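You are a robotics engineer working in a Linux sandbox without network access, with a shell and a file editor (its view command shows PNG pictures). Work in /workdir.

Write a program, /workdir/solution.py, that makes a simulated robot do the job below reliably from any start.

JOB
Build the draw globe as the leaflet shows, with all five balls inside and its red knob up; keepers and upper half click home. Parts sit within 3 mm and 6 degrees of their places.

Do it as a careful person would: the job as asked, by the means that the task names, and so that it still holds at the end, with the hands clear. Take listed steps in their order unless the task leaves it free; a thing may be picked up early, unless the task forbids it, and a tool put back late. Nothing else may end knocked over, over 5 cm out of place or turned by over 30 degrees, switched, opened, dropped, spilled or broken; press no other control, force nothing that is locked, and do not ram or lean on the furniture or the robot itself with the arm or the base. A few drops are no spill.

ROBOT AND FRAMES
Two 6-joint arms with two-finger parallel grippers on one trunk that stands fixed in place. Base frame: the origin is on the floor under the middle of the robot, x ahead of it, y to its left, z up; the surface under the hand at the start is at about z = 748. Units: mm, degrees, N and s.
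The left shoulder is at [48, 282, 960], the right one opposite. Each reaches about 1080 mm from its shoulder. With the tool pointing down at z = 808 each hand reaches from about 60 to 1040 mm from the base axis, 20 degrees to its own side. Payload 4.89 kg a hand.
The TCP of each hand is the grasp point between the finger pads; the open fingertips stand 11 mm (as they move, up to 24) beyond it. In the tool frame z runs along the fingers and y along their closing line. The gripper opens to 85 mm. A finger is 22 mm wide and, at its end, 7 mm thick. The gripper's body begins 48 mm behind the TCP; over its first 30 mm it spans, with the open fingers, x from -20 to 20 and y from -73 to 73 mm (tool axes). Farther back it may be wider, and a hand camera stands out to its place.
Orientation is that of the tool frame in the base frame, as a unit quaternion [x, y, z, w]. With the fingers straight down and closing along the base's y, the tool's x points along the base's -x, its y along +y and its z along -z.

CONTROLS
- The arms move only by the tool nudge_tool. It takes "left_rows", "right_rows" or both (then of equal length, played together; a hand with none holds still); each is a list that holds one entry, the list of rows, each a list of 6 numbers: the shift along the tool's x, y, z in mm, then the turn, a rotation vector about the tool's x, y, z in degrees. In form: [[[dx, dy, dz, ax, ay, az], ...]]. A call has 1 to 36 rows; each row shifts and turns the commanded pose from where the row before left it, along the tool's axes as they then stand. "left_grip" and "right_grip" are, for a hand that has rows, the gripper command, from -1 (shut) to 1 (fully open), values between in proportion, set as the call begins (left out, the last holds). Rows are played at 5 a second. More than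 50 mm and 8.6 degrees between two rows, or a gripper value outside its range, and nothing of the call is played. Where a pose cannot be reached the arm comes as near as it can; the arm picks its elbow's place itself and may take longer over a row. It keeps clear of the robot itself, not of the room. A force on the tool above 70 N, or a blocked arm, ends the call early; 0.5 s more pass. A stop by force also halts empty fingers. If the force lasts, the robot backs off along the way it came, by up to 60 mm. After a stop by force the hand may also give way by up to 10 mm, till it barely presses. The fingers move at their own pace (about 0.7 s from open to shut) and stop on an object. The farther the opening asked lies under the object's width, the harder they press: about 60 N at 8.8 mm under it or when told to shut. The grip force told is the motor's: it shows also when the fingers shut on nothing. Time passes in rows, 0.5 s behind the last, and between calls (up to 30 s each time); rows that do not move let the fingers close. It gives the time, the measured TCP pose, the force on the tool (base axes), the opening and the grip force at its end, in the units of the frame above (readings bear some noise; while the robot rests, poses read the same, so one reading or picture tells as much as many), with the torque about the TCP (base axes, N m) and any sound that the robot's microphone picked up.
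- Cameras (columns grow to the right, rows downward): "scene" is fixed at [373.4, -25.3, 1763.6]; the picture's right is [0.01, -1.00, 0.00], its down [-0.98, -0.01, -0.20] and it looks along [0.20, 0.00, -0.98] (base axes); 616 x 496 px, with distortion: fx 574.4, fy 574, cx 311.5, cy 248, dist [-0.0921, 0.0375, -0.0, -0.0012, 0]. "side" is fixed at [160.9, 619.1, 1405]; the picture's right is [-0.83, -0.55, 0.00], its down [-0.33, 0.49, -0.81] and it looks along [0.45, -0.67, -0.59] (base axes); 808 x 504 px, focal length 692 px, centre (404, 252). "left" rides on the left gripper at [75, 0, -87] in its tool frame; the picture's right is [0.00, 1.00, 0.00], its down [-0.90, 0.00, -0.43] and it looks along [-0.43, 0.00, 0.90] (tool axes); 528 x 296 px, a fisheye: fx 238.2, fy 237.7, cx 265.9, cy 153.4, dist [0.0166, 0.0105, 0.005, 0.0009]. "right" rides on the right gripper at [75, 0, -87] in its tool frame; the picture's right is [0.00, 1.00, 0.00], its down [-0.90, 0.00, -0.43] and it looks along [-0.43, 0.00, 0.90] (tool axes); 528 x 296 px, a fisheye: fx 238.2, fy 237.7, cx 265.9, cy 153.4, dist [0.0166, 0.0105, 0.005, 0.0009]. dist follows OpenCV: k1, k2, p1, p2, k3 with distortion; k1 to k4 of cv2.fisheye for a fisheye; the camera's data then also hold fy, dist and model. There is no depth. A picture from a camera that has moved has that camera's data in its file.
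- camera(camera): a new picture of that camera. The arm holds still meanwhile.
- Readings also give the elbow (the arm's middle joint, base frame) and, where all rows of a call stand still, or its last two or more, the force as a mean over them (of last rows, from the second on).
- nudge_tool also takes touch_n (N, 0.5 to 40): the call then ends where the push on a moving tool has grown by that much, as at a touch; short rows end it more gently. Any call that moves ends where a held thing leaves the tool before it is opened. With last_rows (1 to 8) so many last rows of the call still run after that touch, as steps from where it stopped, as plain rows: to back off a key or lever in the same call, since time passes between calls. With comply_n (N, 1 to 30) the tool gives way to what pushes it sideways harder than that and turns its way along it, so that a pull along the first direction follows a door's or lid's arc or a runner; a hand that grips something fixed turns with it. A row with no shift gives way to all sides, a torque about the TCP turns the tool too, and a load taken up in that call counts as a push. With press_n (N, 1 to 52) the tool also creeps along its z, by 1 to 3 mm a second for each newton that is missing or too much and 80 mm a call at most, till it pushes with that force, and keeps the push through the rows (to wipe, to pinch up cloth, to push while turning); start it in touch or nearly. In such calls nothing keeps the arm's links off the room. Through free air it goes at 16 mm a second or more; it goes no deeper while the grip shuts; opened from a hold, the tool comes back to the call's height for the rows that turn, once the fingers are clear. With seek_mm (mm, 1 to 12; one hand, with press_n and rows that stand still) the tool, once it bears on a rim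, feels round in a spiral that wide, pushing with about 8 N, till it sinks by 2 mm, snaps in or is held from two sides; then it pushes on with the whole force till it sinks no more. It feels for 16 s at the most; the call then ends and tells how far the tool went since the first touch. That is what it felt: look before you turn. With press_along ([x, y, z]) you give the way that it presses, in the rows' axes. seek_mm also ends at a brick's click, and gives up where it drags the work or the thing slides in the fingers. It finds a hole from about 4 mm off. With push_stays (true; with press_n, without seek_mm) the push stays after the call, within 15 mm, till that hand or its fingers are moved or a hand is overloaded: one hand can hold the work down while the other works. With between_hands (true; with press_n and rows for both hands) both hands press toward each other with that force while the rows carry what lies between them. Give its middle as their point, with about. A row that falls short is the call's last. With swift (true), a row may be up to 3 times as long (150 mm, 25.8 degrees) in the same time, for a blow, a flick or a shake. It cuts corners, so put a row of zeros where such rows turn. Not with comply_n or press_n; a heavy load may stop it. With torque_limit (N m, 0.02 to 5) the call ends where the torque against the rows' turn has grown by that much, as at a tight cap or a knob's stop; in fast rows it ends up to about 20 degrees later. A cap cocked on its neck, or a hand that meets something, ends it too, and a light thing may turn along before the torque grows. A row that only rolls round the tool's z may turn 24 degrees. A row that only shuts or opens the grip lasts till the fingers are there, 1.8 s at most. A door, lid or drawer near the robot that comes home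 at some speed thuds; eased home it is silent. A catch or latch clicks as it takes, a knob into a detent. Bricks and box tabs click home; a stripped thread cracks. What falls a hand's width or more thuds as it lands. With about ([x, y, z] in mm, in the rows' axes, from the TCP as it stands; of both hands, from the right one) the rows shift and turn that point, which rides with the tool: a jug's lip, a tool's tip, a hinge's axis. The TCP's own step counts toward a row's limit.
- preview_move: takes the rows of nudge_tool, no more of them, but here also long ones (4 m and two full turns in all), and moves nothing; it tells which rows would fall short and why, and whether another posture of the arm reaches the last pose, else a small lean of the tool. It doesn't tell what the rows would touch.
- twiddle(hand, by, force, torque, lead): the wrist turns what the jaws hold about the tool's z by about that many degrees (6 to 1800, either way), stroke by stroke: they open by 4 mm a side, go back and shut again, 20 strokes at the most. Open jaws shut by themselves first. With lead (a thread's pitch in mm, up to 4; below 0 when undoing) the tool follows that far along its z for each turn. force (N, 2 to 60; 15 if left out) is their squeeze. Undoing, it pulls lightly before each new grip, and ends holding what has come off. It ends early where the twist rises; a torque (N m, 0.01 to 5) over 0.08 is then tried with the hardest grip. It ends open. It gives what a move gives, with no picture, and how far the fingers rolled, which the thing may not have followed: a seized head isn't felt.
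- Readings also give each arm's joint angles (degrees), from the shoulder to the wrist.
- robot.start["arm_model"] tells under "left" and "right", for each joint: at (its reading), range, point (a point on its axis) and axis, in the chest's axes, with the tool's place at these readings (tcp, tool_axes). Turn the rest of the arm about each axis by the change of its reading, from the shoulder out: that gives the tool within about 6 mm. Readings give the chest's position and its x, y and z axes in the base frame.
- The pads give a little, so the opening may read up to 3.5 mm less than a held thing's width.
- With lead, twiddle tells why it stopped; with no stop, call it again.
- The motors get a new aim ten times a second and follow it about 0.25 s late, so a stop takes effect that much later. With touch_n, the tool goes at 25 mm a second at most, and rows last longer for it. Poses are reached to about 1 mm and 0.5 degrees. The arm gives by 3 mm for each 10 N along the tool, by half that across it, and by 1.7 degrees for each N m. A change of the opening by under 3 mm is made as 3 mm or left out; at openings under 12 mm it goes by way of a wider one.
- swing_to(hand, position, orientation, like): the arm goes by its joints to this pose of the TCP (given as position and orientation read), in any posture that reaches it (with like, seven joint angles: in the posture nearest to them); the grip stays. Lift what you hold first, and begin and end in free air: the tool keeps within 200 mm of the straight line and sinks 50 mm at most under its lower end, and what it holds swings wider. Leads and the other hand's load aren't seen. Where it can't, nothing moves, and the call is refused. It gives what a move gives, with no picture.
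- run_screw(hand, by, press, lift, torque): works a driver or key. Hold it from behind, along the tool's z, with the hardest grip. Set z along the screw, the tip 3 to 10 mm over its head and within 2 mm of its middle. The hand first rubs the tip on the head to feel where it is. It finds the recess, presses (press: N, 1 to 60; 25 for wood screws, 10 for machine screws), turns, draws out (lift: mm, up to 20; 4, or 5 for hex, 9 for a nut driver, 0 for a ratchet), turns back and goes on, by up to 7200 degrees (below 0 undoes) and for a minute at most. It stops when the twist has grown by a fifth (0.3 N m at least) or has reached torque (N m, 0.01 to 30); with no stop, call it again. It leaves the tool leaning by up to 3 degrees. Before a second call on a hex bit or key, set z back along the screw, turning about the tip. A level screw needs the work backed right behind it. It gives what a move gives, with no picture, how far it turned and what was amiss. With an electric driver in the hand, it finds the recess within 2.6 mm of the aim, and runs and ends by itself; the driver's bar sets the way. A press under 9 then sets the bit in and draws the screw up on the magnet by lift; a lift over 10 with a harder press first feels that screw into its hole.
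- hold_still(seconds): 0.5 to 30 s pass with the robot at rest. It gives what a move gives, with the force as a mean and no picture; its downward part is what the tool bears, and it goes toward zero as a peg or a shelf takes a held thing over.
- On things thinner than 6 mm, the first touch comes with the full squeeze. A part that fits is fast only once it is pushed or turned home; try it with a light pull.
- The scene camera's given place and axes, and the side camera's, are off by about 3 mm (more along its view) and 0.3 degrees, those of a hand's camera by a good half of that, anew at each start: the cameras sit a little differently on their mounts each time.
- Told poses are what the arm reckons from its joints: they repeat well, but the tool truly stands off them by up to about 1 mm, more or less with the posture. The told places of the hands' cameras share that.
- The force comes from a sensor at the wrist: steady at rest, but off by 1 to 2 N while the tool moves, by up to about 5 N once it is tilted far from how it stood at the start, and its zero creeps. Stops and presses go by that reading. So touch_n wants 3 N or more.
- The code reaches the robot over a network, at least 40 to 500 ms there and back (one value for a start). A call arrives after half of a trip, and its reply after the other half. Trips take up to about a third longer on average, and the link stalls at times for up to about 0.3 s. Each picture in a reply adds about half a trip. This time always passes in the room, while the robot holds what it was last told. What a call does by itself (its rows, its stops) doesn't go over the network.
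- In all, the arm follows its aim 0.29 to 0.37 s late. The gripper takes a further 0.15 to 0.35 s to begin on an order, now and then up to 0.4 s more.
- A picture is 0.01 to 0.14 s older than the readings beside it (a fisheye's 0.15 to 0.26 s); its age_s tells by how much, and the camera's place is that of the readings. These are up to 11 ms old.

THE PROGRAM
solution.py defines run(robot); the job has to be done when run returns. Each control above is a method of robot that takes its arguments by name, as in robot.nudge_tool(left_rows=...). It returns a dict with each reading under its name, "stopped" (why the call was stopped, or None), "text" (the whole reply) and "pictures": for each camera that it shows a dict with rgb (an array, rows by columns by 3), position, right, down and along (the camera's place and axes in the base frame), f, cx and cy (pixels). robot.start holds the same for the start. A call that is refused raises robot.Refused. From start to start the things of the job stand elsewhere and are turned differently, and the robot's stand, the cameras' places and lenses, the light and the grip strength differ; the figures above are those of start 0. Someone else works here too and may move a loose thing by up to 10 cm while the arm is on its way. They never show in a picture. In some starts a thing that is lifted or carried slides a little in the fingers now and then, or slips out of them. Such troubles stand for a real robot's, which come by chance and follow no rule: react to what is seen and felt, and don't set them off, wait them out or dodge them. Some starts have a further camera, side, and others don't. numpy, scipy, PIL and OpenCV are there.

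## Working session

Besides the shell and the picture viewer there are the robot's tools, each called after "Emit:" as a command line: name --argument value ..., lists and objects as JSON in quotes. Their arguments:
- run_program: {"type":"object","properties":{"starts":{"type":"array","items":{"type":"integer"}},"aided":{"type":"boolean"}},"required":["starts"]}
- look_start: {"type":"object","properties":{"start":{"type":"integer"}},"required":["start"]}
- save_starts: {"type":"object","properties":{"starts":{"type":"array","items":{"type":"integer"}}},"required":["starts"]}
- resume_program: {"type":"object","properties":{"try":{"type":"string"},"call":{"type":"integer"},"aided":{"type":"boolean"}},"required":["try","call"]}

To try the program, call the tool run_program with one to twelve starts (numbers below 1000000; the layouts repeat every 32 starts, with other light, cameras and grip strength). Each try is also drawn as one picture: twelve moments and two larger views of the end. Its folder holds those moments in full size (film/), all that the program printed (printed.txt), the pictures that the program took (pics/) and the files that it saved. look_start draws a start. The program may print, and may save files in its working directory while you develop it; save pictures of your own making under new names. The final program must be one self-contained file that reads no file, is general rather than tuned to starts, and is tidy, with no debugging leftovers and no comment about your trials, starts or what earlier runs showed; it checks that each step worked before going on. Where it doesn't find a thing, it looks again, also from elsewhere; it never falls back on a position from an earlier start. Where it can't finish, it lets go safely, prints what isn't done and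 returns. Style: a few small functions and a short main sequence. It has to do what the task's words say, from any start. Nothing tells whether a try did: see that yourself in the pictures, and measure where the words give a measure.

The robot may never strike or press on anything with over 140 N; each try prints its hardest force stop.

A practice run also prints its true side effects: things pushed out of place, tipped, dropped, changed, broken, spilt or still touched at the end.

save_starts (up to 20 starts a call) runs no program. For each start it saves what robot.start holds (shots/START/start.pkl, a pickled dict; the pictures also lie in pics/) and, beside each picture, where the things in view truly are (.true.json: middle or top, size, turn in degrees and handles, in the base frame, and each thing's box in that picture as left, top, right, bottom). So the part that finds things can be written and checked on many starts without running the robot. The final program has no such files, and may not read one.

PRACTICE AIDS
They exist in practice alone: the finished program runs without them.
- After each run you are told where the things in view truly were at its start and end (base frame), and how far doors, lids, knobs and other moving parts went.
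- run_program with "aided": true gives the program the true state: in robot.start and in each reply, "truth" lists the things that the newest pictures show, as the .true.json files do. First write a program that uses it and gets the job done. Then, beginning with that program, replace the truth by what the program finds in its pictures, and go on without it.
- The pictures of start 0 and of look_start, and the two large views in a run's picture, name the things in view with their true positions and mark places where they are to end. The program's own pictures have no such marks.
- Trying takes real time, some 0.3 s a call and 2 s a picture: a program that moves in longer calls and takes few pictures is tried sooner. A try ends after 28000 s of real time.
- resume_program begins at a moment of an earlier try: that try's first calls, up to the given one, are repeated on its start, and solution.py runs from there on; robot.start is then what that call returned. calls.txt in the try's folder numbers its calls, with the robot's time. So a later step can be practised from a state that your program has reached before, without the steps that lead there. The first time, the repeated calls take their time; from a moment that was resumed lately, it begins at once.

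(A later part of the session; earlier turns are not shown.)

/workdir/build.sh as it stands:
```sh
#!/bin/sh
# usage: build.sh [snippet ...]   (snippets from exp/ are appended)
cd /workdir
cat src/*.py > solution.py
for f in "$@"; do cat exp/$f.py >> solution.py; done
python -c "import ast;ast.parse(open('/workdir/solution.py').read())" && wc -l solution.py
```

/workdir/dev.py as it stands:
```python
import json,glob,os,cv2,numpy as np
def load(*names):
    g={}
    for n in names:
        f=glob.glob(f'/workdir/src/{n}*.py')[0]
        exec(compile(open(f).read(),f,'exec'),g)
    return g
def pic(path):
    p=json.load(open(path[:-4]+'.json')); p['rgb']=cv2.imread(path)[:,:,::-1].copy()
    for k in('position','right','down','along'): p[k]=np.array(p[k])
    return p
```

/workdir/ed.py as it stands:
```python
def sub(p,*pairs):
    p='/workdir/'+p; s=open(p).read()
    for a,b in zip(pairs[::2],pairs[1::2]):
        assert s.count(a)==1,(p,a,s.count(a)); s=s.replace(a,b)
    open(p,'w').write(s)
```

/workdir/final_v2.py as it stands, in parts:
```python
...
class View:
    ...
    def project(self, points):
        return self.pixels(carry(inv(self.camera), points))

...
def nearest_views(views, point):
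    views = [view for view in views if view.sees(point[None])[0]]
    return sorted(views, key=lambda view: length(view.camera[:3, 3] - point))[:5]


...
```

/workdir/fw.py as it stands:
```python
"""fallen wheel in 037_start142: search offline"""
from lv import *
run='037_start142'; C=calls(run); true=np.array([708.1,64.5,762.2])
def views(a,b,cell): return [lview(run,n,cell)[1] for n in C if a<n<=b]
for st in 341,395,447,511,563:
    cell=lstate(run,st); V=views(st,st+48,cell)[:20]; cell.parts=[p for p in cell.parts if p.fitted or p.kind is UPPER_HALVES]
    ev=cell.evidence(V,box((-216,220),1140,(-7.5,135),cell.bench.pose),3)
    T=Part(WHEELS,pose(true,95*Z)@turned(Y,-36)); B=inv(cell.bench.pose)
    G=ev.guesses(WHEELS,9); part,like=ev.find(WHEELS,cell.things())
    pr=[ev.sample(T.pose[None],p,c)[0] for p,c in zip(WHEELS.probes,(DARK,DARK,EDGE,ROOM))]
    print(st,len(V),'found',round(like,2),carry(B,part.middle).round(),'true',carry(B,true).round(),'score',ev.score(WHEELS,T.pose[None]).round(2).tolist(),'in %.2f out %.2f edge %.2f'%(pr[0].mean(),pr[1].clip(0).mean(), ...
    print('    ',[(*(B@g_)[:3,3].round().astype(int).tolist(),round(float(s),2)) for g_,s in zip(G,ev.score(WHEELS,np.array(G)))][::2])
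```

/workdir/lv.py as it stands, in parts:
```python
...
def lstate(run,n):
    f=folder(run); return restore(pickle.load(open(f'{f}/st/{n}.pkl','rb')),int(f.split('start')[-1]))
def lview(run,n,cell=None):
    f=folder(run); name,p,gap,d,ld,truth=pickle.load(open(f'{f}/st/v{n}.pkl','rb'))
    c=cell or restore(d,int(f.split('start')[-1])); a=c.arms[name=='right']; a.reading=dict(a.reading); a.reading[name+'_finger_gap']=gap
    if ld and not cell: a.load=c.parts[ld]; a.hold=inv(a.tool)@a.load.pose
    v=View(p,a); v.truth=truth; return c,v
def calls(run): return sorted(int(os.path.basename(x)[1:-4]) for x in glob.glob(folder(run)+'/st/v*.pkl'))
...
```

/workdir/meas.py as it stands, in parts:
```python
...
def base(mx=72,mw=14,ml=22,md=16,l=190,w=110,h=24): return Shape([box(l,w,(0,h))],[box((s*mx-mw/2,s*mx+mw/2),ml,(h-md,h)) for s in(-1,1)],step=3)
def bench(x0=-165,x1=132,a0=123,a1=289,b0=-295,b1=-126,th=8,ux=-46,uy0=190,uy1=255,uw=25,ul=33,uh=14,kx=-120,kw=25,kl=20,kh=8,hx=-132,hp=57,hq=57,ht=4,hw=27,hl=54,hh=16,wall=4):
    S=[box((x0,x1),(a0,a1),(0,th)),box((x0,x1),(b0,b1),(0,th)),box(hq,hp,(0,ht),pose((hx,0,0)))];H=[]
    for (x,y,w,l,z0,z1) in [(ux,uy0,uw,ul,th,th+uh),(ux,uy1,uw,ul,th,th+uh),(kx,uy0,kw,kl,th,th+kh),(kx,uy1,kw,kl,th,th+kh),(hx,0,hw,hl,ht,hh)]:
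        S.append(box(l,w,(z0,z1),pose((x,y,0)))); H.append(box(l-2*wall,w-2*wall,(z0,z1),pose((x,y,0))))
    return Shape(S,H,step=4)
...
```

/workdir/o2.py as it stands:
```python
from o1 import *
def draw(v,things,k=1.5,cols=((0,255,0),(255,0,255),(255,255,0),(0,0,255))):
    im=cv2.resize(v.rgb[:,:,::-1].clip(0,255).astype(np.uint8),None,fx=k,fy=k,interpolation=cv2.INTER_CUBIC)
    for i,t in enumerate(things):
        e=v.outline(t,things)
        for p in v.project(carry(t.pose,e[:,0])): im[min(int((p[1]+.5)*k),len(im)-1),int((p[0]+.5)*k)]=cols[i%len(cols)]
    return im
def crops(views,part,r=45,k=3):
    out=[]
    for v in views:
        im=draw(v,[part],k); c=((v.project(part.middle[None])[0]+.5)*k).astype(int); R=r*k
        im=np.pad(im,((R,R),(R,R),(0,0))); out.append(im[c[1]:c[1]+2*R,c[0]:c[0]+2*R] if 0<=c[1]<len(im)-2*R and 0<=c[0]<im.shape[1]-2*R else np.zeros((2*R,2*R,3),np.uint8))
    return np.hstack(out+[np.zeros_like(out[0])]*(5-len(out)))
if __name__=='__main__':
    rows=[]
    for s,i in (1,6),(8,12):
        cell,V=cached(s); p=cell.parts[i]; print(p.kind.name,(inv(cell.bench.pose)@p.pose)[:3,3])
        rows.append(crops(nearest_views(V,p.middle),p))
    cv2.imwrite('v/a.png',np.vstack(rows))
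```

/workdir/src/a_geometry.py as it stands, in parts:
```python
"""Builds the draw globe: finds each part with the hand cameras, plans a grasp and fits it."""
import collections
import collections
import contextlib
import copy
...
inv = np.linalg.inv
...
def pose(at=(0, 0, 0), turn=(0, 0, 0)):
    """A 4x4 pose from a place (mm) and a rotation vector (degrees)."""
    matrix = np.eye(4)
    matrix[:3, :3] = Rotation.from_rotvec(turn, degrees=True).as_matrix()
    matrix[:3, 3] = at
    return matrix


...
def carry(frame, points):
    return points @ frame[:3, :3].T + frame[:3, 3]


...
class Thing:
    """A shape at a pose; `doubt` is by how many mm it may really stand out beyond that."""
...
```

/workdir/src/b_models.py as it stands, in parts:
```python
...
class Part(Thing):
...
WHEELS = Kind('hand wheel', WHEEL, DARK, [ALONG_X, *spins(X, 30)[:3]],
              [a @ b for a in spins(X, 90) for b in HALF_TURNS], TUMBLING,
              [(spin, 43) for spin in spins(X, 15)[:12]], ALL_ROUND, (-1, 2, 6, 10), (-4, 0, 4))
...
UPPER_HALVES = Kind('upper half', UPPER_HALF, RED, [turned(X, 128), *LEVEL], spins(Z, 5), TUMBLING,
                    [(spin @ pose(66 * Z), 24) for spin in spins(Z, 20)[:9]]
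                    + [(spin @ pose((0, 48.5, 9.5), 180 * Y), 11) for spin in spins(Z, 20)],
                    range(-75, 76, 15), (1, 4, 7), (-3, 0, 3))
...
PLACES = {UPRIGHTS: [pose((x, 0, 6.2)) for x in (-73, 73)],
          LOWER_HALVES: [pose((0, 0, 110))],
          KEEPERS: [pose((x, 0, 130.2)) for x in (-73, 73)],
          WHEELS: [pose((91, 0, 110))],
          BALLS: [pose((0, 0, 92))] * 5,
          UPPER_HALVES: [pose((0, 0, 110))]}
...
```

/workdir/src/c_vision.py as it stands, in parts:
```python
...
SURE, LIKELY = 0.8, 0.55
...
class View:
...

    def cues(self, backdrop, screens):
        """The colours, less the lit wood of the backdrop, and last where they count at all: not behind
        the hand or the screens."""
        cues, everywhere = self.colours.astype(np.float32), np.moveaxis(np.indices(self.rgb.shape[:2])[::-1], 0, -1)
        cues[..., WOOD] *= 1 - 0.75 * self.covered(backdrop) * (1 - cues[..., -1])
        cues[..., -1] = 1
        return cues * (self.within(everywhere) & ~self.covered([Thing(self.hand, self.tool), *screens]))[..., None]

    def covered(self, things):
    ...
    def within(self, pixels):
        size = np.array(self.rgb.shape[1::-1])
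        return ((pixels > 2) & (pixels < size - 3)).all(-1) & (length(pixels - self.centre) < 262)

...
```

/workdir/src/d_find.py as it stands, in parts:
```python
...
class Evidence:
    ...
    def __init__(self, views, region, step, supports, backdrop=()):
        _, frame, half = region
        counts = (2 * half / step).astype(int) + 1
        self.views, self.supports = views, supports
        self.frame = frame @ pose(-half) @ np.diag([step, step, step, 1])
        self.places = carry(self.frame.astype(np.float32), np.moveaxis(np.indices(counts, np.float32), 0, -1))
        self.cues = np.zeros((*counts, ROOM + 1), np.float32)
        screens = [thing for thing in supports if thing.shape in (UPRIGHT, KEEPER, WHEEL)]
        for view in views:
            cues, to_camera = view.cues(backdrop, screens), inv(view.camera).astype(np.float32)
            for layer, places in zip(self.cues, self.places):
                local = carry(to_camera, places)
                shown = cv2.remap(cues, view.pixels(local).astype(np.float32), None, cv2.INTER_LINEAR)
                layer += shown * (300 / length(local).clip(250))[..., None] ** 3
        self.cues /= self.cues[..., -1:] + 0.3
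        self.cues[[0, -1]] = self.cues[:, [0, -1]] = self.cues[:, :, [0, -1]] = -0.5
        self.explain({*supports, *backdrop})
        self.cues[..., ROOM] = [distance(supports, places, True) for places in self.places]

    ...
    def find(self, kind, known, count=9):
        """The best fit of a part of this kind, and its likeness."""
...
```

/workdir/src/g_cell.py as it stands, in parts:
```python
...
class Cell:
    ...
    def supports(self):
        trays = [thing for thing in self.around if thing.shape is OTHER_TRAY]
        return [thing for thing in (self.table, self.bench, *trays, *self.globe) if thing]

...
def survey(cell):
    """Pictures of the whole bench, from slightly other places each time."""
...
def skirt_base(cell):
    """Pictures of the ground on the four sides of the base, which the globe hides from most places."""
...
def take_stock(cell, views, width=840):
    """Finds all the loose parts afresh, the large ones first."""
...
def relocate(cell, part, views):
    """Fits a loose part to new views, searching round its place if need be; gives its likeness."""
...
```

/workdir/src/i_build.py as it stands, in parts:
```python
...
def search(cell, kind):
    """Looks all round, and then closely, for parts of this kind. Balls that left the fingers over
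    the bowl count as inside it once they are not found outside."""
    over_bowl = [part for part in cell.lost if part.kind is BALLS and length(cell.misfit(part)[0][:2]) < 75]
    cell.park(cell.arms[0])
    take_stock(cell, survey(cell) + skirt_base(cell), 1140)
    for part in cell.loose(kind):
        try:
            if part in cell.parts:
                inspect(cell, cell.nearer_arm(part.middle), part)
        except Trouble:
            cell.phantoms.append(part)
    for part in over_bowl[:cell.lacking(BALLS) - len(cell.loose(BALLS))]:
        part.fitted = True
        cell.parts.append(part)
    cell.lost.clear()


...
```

```bash
cd /workdir; ./build.sh; time python fw.py
```

```text
1809 solution.py
341 20 found 0.53 [-17. 119.  23.] true [  2. -94.  22.] score [0.44] in 0.70 out 0.40 edge 0.10 like 1.1
     [(-200, -460, 20, 0.76), (-197, -429, 24, 0.75), (-194, -417, 27, 0.65), (-198, -534, 23, 0.64), (-18, 119, 20, 0.59)]
395 20 found 0.62 [-201. -474.   20.] true [  2. -94.  22.] score [0.45] in 0.69 out 0.40 edge 0.11 like 1.09
     [(-199, -464, 23, 0.78), (-198, -479, 24, 0.67), (19, -499, 31, 0.6), (-201, -492, 19, 0.58), (-17, 118, 20, 0.55)]
447 20 found 0.76 [-201. -480.   21.] true [  2. -94.  22.] score [0.39] in 0.69 out 0.38 edge 0.07 like 1.04
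     [(-200, -481, 23, 0.75), (-200, -431, 23, 0.69), (-198, -438, 26, 0.63), (-200, -401, 24, 0.57), (-27, 118, 20, 0.47)]
511 20 found 0.76 [-200. -494.   20.] true [  2. -94.  22.] score [0.42] in 0.69 out 0.39 edge 0.09 like 1.05
     [(-197, -447, 24, 0.9), (-201, -456, 18, 0.83), (-198, -527, 23, 0.76), (-201, -421, 20, 0.75), (-199, -545, 23, 0.72)]
563 20 found 0.6 [-201. -474.   20.] true [  2. -94.  22.] score [0.42] in 0.68 out 0.40 edge 0.10 like 1.11
     [(-199, -467, 23, 0.75), (-201, -471, 21, 0.7), (-196, -545, 24, 0.59), (-195, -514, 24, 0.57), (-23, 118, 22, 0.52)]
real	1m12.081s
user	1m11.410s
sys	0m0.654s
```

```bash
cd /workdir; python - <<'E'
from ed import sub
sub('src/a_geometry.py','import collections\nimport collections\n','import collections\n')
E
grep -c '^import collections' final_v2.py; ./build.sh; cat > fw2.py <<'E'
from lv import *
run='037_start142'; C=calls(run)
cell=lstate(run,395); V=[lview(run,n,cell)[1] for n in C if 395<n<=443][:20]
ims=[]
for at in [(-199,-464,23),(-17,118,20)]:
    p=carry(cell.bench.pose,np.array(at,float))
    for v in nearest_views(V,p)[:2]:
        im=v.rgb.clip(0,255).astype(np.uint8)[...,::-1].copy(); x,y=v.project(p[None])[0]
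        cv2.circle(im,(int(x),int(y)),14,(0,255,255),1); ims.append(im)
cv2.imwrite('v/a.png',np.vstack([np.hstack(ims[i:i+2]) for i in range(0,len(ims),2)]))
E
python fw2.py
```

```text
1
1808 solution.py
```

View /workdir/v/a.png

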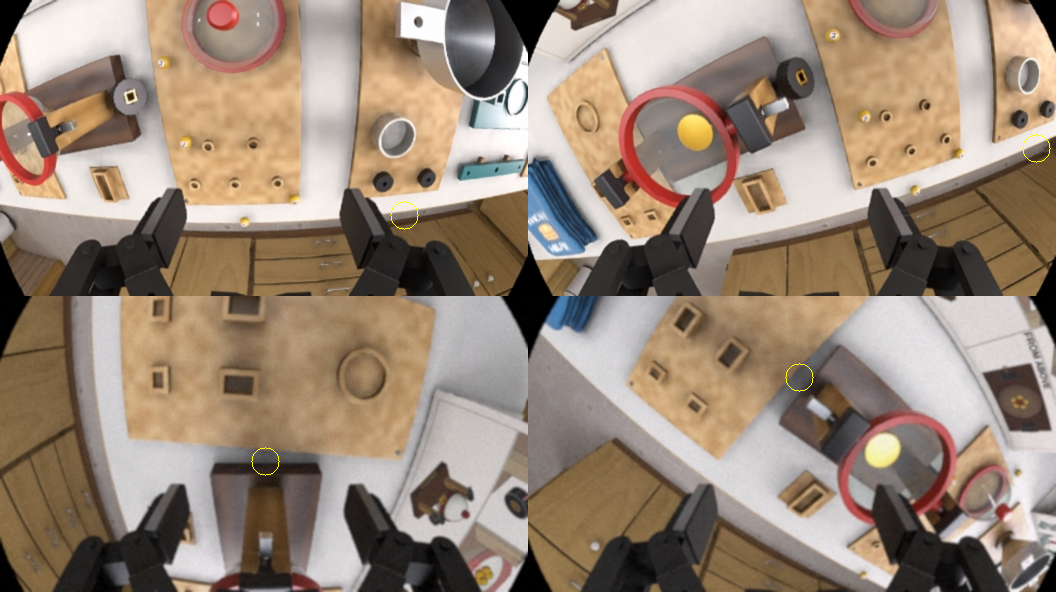

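```bash
cd /workdir; python - <<'E'
from ed import sub
sub('src/c_vision.py','''    def cues(self, backdrop, screens):
        """The colours, less the lit wood of the backdrop, and last where they count at all: not behind
        the hand or the screens."""''','''    def cues(self, table, backdrop, screens):
        """The colours, less the lit wood of the backdrop, and last where they count at all: over the
        table, and not behind the hand or the screens."""''',
'''        return cues * (self.within(everywhere) & ~self.covered([Thing(self.hand, self.tool), *screens]))[..., None]
''','''        hidden = self.covered([Thing(self.hand, self.tool), *screens])
        return cues * (self.within(everywhere) & self.covered([table]) & ~hidden)[..., None]
''')
sub('src/d_find.py','view.cues(backdrop, screens)','view.cues(supports[0], backdrop, screens)')
E
./build.sh; time python fw.py; cat o1.py; cat exp/log.py
```

```text
1809 solution.py
341 20 found 0.54 [-22. 119.  23.] true [  2. -94.  22.] score [0.44] in 0.70 out 0.40 edge 0.10 like 1.1
     [(-20, 119, 21, 0.58), (-14, 119, 20, 0.55), (11, -502, 33, 0.52), (-199, -515, 22, 0.48), (11, -105, 21, 0.45)]
395 20 found 0.53 [-19. 119.  23.] true [  2. -94.  22.] score [0.45] in 0.69 out 0.40 edge 0.11 like 1.09
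     [(15, -504, 32, 0.6), (18, -498, 34, 0.59), (-22, 118, 20, 0.53), (15, -106, 23, 0.47), (14, -109, 24, 0.45)]
447 20 found 1.04 [  2. -94.  22.] true [  2. -94.  22.] score [0.39] in 0.69 out 0.38 edge 0.07 like 1.04
     [(-199, -462, 23, 0.55), (-9, 120, 20, 0.46), (15, -105, 22, 0.39), (4, -95, 22, 0.41), (-42, 113, 20, 0.36)]
511 20 found 1.08 [-200. -472.   21.] true [  2. -94.  22.] score [0.42] in 0.69 out 0.39 edge 0.09 like 1.05
     [(-22, 119, 20, 0.57), (7, -513, 30, 0.5), (-196, -470, 24, 0.51), (-10, 120, 21, 0.5), (2, -93, 23, 0.49)]
563 20 found 0.44 [-14. 119.  22.] true [  2. -94.  22.] score [0.42] in 0.68 out 0.40 edge 0.10 like 1.11
     [(14, -507, 32, 0.62), (19, -498, 32, 0.59), (-13, 118, 20, 0.48), (14, -106, 23, 0.45), (13, -109, 23, 0.43)]
"""offline: saved survey sets -> bench, base, stock; caches the cell's poses in /tmp/cell{s}.pkl"""
from dev import *; from sv import *; import sys,time,types
g=load('a_','b_','c_','d_','e_','f_','g_','h_','i_'); globals().update(g)
np.set_printoptions(precision=2,suppress=True,linewidth=220)
NAME={'base':'draw globe base','upright':'forked upright','keeper':'axle keeper','hand wheel':'hand wheel','ball':'number ball','lower half':'lower globe half','upper half':'upper globe half'}
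def terr(s,p,off):
    c=p.middle; T=[t for t in common.truth(s) if t['name']==NAME[p.kind.name]]
    t=min(T,key=lambda t:length(t['centre']-c)); tilt=np.degrees(np.arccos(p.pose[2,2].clip(-1,1)))
    if p.kind is WHEELS: tilt=np.degrees(np.arcsin(abs(p.pose[2,0].clip(-1,1))))
    return c-off-t['centre'],tilt-t['tilt'],t
def make(s):
    robot=types.SimpleNamespace(start=common.start(s)); cell=Cell(robot)
    A={a.name:a for a in cell.arms}
    return cell,[View(p,A[n]) for t,n,p,gap in log(s)]
def setup(s):
    cell,V=make(s); it=iter(V[:2]*3)
    for a in cell.arms: a.shift=a.move=lambda *a,**k:True; a.look=lambda:next(it)
    t0=time.time(); find_bench(cell); t1=time.time()
    g['survey']=lambda cell:print('SURVEY AGAIN') or []
    find_base(cell,V); t2=time.time(); take_stock(cell,V); t3=time.time()
    off=cell.bench.pose[:3,3]-[*common.bench_truth(s)[:2],740]
    bt=[t for t in common.truth(s) if t['name']=='draw globe base'][0]
    print(s,f'{t1-t0:.0f} {t2-t1:.0f} {t3-t2:.0f}s off',off,'base yaw err',((turn_of(cell.base.pose)[2]-bt['yaw']+180)%360-180).round(1),'lead',round(plate_side(cell.base,V,cell.things()),2))
    out=[]
    for p in cell.parts:
        d,dt,t=terr(s,p,off); bad=length(d)>4 and p.kind in (BALLS,KEEPERS) or length(d[:2])>4 or abs(dt)>8 and p.kind is not BALLS
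        out.append(f"{p.kind.name[:3]} {likeness(p,nearest_views(V,p.middle),cell.things())*100:.0f}"+(f" BAD{d.round(0)}{dt:.0f}" if bad else ''))
    print('    ',' | '.join(out))
    pickle.dump(dict(bench=cell.bench.pose,around=[t.pose for t in cell.around],parts=[(p.kind.name,p.pose) for p in cell.parts],arms=[(a.mount,a.offset) for a in cell.arms]),open(f'/tmp/cell{s}.pkl','wb'))
def cached(s):
    cell,V=make(s); d=pickle.load(open(f'/tmp/cell{s}.pkl','rb')); K={k.name:k for k in [*PLACES,BASES]}
    cell.bench=Part(BENCHES,d['bench']); cell.bench.doubt=1; cell.table.pose=d['bench']
    cell.around=[Thing(SHIRTS,d['around'][0],4),Thing(OTHER_KIT,d['around'][0],3),Thing(OTHER_TRAY,d['around'][0]),Thing(LEAFLET,d['around'][-1],4)] if d['around'] else []
    cell.parts=[Part(K[n],w) for n,w in d['parts']]; cell.base=cell.parts[0]; cell.base.fitted=True; cell.base.doubt=1
    for a,(m,o) in zip(cell.arms,d['arms']): a.mount,a.offset=m,o
    return cell,V
if __name__=='__main__':
    for s in map(int,sys.argv[1:]) if sys.argv[1:] else SETS: setup(s)


# ================================================================== DEV ONLY: logging and resuming
import os, pickle, sys, time, json, traceback
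np.set_printoptions(precision=1, suppress=True, linewidth=200, floatmode='fixed')
NAME = {'base': 'draw globe base', 'upright': 'forked upright', 'keeper': 'axle keeper', 'hand wheel': 'hand wheel', 'ball': 'number ball', 'lower half': 'lower globe half', 'upper half': 'upper globe half'}
class D: calls = 0; t = 0; truth = []; cell = None; last = None; t0 = time.time(); views = []
def LOG(*a):
    with open('log.txt', 'a') as f: print(f'[{D.calls} {D.t:.0f}s]', *a, file=f)
class Proxy:
    def __init__(s, r): s._r = r; s.start = r.start; s.Refused = r.Refused
    def __getattr__(s, n):
        def call(**k):
            out = getattr(s._r, n)(**k); D.calls += 1; D.t = out.get('t', D.t)
            if n == 'camera':
                D.truth = out.get('truth') or []
                D.last = out['pictures'][k['camera']]
            if out.get('stopped') or out.get('heard'): LOG('   ', n, 'stopped:', str(out.get('stopped')).split('; the comm')[0][:130], '| heard:', out.get('heard'))
            return out
        return call
def terr(p):
    T = [t for t in D.truth if t['name'] == NAME.get(p.kind.name)]
    if not T: return ''
    t = min(T, key=lambda t: length(t['centre'] - p.middle)); tilt = np.degrees(np.arccos(p.pose[2, 2].clip(-1, 1)))
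    top = carry(p.pose, p.shape.points); c = (top.min(0) + top.max(0)) / 2
    return f"err{c - t['centre']} tilt {tilt:.0f}/{t.get('tilt')} yaw {np.degrees(np.arctan2(p.pose[1,0],p.pose[0,0])):.0f}/{t.get('yaw')}"
def state(cell):
    return dict(bench=cell.bench and cell.bench.pose, around=[t.pose for t in cell.around], parts=[(p.kind.name, p.pose, p.fitted) for p in cell.parts],
                arms=[(a.mount, a.offset, a.bias, a.tool) for a in cell.arms])
def restore(cell, d):
    K = {k.name: k for k in [*PLACES, BASES]}
    cell.bench = Part(BENCHES, d['bench']); cell.bench.doubt = 1; cell.table.pose = d['bench']
    cell.around = [Thing(SHIRTS,d['around'][0],2),Thing(OTHER_KIT,d['around'][0],3),Thing(OTHER_TRAY,d['around'][0]),Thing(LEAFLET,d['around'][-1],4)]
    cell.parts = [Part(K[n], w) for n, w, f in d['parts']]; cell.base = cell.parts[0]
    for p, (n, w, f) in zip(cell.parts, d['parts']): p.fitted, p.doubt = f, 1 if f else p.doubt
    for a, (m, o, b, t) in zip(cell.arms, d['arms']): a.mount, a.offset, a.bias, a.tool = m, o, b, t
def wrap(name, after=None, before=None, owner=None):
    f = getattr(owner, name) if owner else globals()[name]
    def g(*a, **k):
        b = before(*a, **k) if before else None
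        out = f(*a, **k)
        if after: after(out, b, *a, **k)
        return out
    setattr(owner, name, g) if owner else globals().__setitem__(name, g)
def _fit(cell, kind):
    os.makedirs('st', exist_ok=True); pickle.dump(state(cell), open(f'st/{D.calls}.pkl', 'wb')); LOG(f'== {kind.name} (real {time.time()-D.t0:.0f}s cpu {time.process_time():.0f}s)')
def _look(v, b, arm):
    os.makedirs('st', exist_ok=True)
    pickle.dump((arm.name, D.last, arm.gap, state(D.cell), arm.load and D.cell.parts.index(arm.load), D.truth), open(f'st/v{D.calls}.pkl', 'wb')); v.n = D.calls
def _like(out, b, part, views, others):
    who = sys._getframe(2).f_code.co_name
    if who not in ('find', 'still_there') and not (who == 'inspect' and not out < SURE): LOG(f'    like {who} {part.kind.name} {out:.2f}', terr(part))
tl = lambda T: np.degrees(np.arccos(-T[2, 2].clip(-1, 1)))
def _pick(cell, g, views): g.grip is None or LOG(f'  pick {g.arm.name} cost {g.cost:.1f} tilt {tl(g.part.pose@g.grip):.0f}/{tl(g.seat@g.grip):.0f} w {g.width} at', (inv(cell.bench.pose) @ g.part.pose)[:3, 3], 'up', g.part.pose[2, :3])
def delta(a, b): e = inv(a) @ b; return np.r_[e[:3, 3], turn_of(e)]
class Trouble(Exception):
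    def __init__(s, m): super().__init__(m); os.makedirs('st', exist_ok=True); pickle.dump(state(D.cell), open(f'st/t{D.calls}.pkl', 'wb')); LOG('!! TROUBLE', m, 'in', [f.name for f in traceback.extract_stack()[-5:-1]])
wrap('fit_one', before=_fit); wrap('look', _look, owner=Arm); wrap('likeness', _like)
wrap('pick_up', lambda o, b, c, g, v: LOG(f'  held gap {g.arm.gap:.1f}'), _pick)
wrap('choose_stopover', lambda o, b, c, g, *a: LOG(f'    cheaper {g.cost:.1f} {o.cost:.1f}'))
wrap('choose_drag', lambda o, *a: LOG('    roll', o))
wrap('lower_onto', lambda o, b, arm, seat, entry, *a: LOG(f'    short {shortfall(arm, seat, entry):.1f} F', np.array(arm.reading[arm.name+'_contact_force'])))
wrap('sighted', lambda o, b, cell, view, seat: LOG(f'    sighted {edge_share(cell.globe, [view], cell.things()):.2f}', (o - seat)[:3, 3], terr(view.arm.load) if view.arm.load else ''))
wrap('still_there', lambda o, b, p, v, th: LOG(f'    there {o} {p.kind.name} edge {edge_share([p], [v], th, .5):.2f}', terr(p)))
wrap('press', lambda o, b, arm, f, *a, **k: LOG(f'    press {f} moved', arm.tool[:3, 3] - b, 'clicked', arm.clicked), lambda arm, *a, **k: arm.tool[:3, 3].copy(), owner=Arm)
wrap('take_stock', lambda o, b, cell, *v: LOG('  stock', *[f'{p.kind.name[:3]}{(inv(cell.bench.pose) @ p.pose)[:3, 3].round().astype(int)}' for p in cell.parts]))
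wrap('find_base', lambda o, b, cell, v: LOG('  calib', *[np.r_[delta(CAMERA_MOUNT, a.mount), a.offset] for a in cell.arms], terr(cell.base)))
wrap('check_globe', lambda o, b, cell, *a: LOG('    globe', *[f'{p.kind.name[:3]}{cell.misfit(p)[0][:2]}' for p in cell.globe[1:]], 'base moved', delta(b, cell.base.pose)[[0, 1, 5]]), lambda cell, *a: cell.base.pose)
wrap('lead', before=lambda cell, p, sh: LOG('== lead', p.kind.name, delta(p.pose, sh[0] @ p.pose)))
wrap('squeeze_on', lambda o, *a: LOG('== lead squeezed', o))
wrap('set_gap', lambda o, b, arm, g: g == FLUSH - 4 and LOG(f'    press pinch gap {arm.gap:.1f} grip', arm.reading[arm.name + '_gripper_force'], np.array(arm.reading[arm.name + '_contact_force'])), owner=Arm)
wrap('feel_hold', lambda o, b, cell, arm, *a: LOG('    felt', (arm.tool @ arm.hold - arm.tool @ b)[2, 3].round(2), terr(arm.load)), lambda cell, arm, *a: arm.hold)
wrap('slide_in', lambda o, *a: o or LOG('    NOT IN'))
_init, _run, _prepare = Cell.__init__, run, prepare
def _cell(s, robot): _init(s, robot); D.cell = s
Cell.__init__ = _cell
def prepare(cell):
    if cell.arms[0].robot.start.get('pictures') and cell.arms[0].robot.start['t'] < 1: return _prepare(cell)
    folder, call = open('/workdir/resume.txt').read().split(); D.calls = int(call)
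    restore(cell, pickle.load(open(f'/workdir/runs/{folder}/st/{call}.pkl', 'rb')))
    for a in cell.arms: a.tool = a.measured
    return True
def run(robot):
    try: _run(Proxy(robot))
    except Exception: LOG(traceback.format_exc()); raise
    import resource; LOG(f'END real {time.time()-D.t0:.0f}s cpu {time.process_time():.0f}s rss {resource.getrusage(0).ru_maxrss>>10}')
real	1m20.964s
user	1m18.705s
sys	0m0.628s
```

```bash
cd /workdir; cat > fw2.py <<'E'
from lv import *
run='037_start142'; C=calls(run); true=np.array([708.1,64.5,762.2])
def views(a,b,cell): return [lview(run,n,cell)[1] for n in C if a<n<=b]
for st in 341,395,447,511,563:
    cell=lstate(run,st); V=views(st,st+48,cell)[:20]; cell.parts=[p for p in cell.parts if p.fitted or p.kind is UPPER_HALVES]
    B=inv(cell.bench.pose); t=time.time()
    part=Part(WHEELS,cell.base.pose@PLACES[WHEELS][0])
    like=relocate(cell,part,V)
    print(st,round(like,2),carry(B,part.middle).round(),carry(B,true).round(),round(time.time()-t))
E
python fw2.py
```

```text
341 1.1 [  2. -94.  22.] [  2. -94.  22.] 14
395 0.28 [  15. -106.   22.] [  2. -94.  22.] 14
447 1.03 [  2. -94.  22.] [  2. -94.  22.] 9
511 1.06 [  2. -94.  22.] [  2. -94.  22.] 8
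563 1.12 [  2. -94.  22.] [  2. -94.  22.] 8
```

```bash
cd /workdir; python - <<'E'
from ed import sub
sub('src/i_build.py','''    """Looks all round, and then closely, for parts of this kind. Balls that left the fingers over
    the bowl count as inside it once they are not found outside."""''','''    """Looks for parts of this kind all round and near where one was lost, then closely at each find.
    Balls that left the fingers over the bowl count as inside it once they are not found outside."""''',
'''    take_stock(cell, survey(cell) + skirt_base(cell), 1140)
''','''    views = survey(cell) + skirt_base(cell)
    take_stock(cell, views, 1140)
    for part in cell.lost:
        if part.kind is kind and part not in over_bowl and relocate(cell, part, views) > SURE:
            cell.parts.append(part)
''')
E
./build.sh
L=($(cat layouts.txt)); (python o6.py ${L[@]:0:16} > /tmp/dry1.txt 2>&1 & python o6.py ${L[@]:16:16} > /tmp/dry2.txt 2>&1; wait); cat /tmp/dry1.txt /tmp/dry2.txt | cut -c1-160
```

```text
1813 solution.py
Still running in the background as job /tmp/bash_jobs.1000/1e2ae9bb23cd (pid 7253).
```

```bash
cat /tmp/dry1.txt /tmp/dry2.txt | cut -c1-160 | awk '{printf "%s; ", $0} END {print ""}'
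```

```text
019_start0:40 done 2763 127 30s; 019_start1:40   stopover keeper; 019_start1:40 done 2955 132 35s; 022_start66:40 done 2828 127 51s; 020_start35:63 done 2783 127 32s; 021_start36:40   stopover keeper; 021_start36:40 done 3075 132 35s; 018_start5:40   stopover keeper; 018_start5:40 done 3000 135 41s; 020_start38:40   stopover keeper; 020_start38:40   stopover keeper; 020_start38:40 done 3090 137 97s; 019_start7:40   stopover keeper; 019_start7:40   stopover keeper; 019_start7:40 done 2925 137 38s; 020_start40:40   stopover keeper; 020_start40:40 done 2921 132 67s; 019_start9:40   stopover keeper; 019_start9:40 done 2906 132 27s; 020_start42:40   stopover keeper; 020_start42:40 done 2801 132 61s; 020_start43:40   stopover keeper; 020_start43:40 done 2853 132 47s; 020_start44:40 done 2729 127 32s; 021_start45:40   stopover keeper; 021_start45:40   stopover keeper; 021_start45:40 done 3178 137 75s; 019_start14:40   stopover keeper; 019_start14:40 done 2927 132 32s; 020_start47:40   stopover keeper; 020_start47:40   stopover keeper; 020_start47:40 done 3076 137 62s; 021_start48:40   stopover keeper; 021_start48:40   stopover keeper; 021_start48:40 done 3108 137 48s; 018_start17:40   stopover keeper; 018_start17:40 done 3006 132 30s; 022_start82:40   stopover keeper; 022_start82:40 done 2903 132 75s; 021_start51:40   stopover keeper; 021_start51:40 done 2969 135 70s; 021_start52:63   stopover keeper; 021_start52:63 done 2895 132 32s; 018_start21:40   stopover keeper; 018_start21:40 done 2905 135 29s; 021_start54:40 done 2718 127 28s; 021_start55:40   stopover keeper; 021_start55:40 done 2933 132 26s; 020_start56:40   stopover keeper; 020_start56:40 done 3025 135 88s; 022_start57:40   stopover keeper; 022_start57:40 done 2929 132 45s; 022_start58:40   stopover keeper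; 022_start58:40   stopover keeper; 022_start58:40 done 3055 137 39s; 022_start59:40   stopover keeper; 022_start59:40 done 2956 132 62s; 022_start60:65 done 2726 127 61s; 022_start61:40   stopover keeper; 022_start61:40   stopover keeper; 022_start61:40 done 3011 137 39s; 022_start62:40   stopover keeper; 022_start62:40 done 2883 132 43s; 022_start63:40   stopover keeper; 022_start63:40 done 2990 132 29s; 
```

```bash
cd /workdir; (python o1.py 1 3 5 8 9 14 > /tmp/a1.txt 2>&1 & python o1.py 15 16 17 21 24 27 > /tmp/a2.txt 2>&1; wait); cat /tmp/a1.txt /tmp/a2.txt | cut -c1-220
```

```text
1 3 7 49s off [-2.96 -0.94 -0.  ] base yaw err -0.0 lead 0.97
     bas 148 | upp 107 | low 112 | upr 103 | upr 110 | han 120 | kee 96 | kee 54 BAD[-3.  2.  3.]83 | bal 96 | bal 97 | bal 77 | bal 78 | bal 69
3 3 7 48s off [-0.55 -1.86 -0.  ] base yaw err 0.0 lead 0.99
     bas 136 | upp 108 | low 106 | upr 117 | upr 102 | han 106 | kee 102 | kee 94 | bal 110 | bal 104 | bal 86 | bal 75 | bal 72
5 3 7 48s off [-0.33 -0.8   0.  ] base yaw err 0.0 lead 0.94
     bas 142 | upp 114 | low 112 | upr 120 | upr 112 | han 127 | kee 112 | kee 103 | bal 109 | bal 103 | bal 102 | bal 96 | bal 100
8 3 7 47s off [-1.07 -1.51 -0.  ] base yaw err 0.1 lead 0.87
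     bas 140 | upp 108 | low 108 | upr 105 | upr 95 | han 116 | kee 96 | kee 98 | bal 117 | bal 78 | bal 74 | bal 70 | bal 73
9 3 7 47s off [ 0.45 -0.11 -0.  ] base yaw err -0.0 lead 0.89
     bas 138 | upp 110 | low 119 | upr 120 | upr 110 | han 127 | kee 97 | kee 90 | bal 88 | bal 98 | bal 89 | bal 85 | bal 82
14 2 7 49s off [-1.8   0.52 -0.  ] base yaw err 0.0 lead 1.0
     bas 152 | upp 114 | low 131 | upr 111 | upr 106 | han 124 | kee 105 | kee 93 | bal 108 | bal 113 | bal 109 | bal 100 | bal 86
15 2 7 49s off [-2.03 -1.59 -0.  ] base yaw err -0.0 lead 1.0
     bas 144 | upp 114 | low 102 | upr 123 | upr 120 | han 130 | kee 93 | kee 96 | bal 122 | bal 101 | bal 98 | bal 88 | bal 82
16 2 6 47s off [-1.87 -1.51 -0.  ] base yaw err 0.2 lead 1.0
     bas 142 | upp 105 | low 126 | upr 108 | upr 98 | han 111 | kee 110 | kee 108 | bal 92 | bal 95 | bal 78 | bal 77 | bal 76
17 3 7 47s off [-1.21  1.51  0.  ] base yaw err 0.3 lead 1.0
     bas 146 | upp 118 | low 128 | upr 111 | upr 107 | han 137 | kee 108 | kee 97 | bal 125 | bal 112 | bal 104 | bal 100 | bal 82
21 3 7 49s off [ 0.79 -0.69  0.  ] base yaw err 0.1 lead 0.87
     bas 142 | upp 111 | low 110 | upr 112 | upr 100 | han 126 | kee 92 | kee 93 | bal 92 | bal 97 | bal 97 | bal 88 | bal 88
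24 3 7 48s off [-1.39 -0.17 -0.  ] base yaw err -0.1 lead 0.99
     bas 142 | upp 113 | low 119 | upr 125 | upr 112 | han 122 | kee 113 | kee 96 | bal 126 | bal 112 | bal 107 | bal 94 | bal 92
27 3 7 46s off [ 0.94 -0.81 -0.  ] base yaw err -0.0 lead 0.96
     bas 138 | upp 108 | low 118 | upr 117 | upr 109 | han 131 | kee 101 | kee 75 | bal 117 | bal 108 | bal 99 | bal 95 | bal 90
```

```bash
cd /workdir; ./build.sh log; cat sm.sh; cat sl.sh
```

```text
1899 solution.py
#!/bin/bash
# sm.sh RUNPREFIX : one line of events and the final misfits per start
for d in /workdir/runs/$1*; do echo "${d##*start}: $(grep -E 'TROUBLE|NOT IN|== lead|  roll|cheaper|Error' $d/log.txt | sed -E 's/ [0-9]+s\]/]/; s/ in \[.*//; s/ +/ /g; s/!! TROUBLE //; s/np.float64//' | cut -c1-60 | uniq -f1 | tr '\n' ';') $(grep END $d/log.txt | sed 's/.*END//')"; done
#!/bin/bash
# sl.sh RUN from to : short log between calls
awk -v a=${2:-0} -v b=${3:-99999} '{n=substr($1,2)+0; if ($1 !~ /^\[/) n=last; last=n; if (n>=a && n<=b) print}' $(ls -d /workdir/runs/$1* | head -1)/log.txt | sed -E 's/ [0-9]+s\]/]/; s/nudge_tool stopped: stopped in row [0-9]+ \((left|right) hand\): the force on the tool changed by as much as was asked/touch/; s/ \| heard: None//; s/nudge_tool stopped: None//; s/  +/ /g; s/\[ /[/g' | cut -c1-${W:-170}
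```

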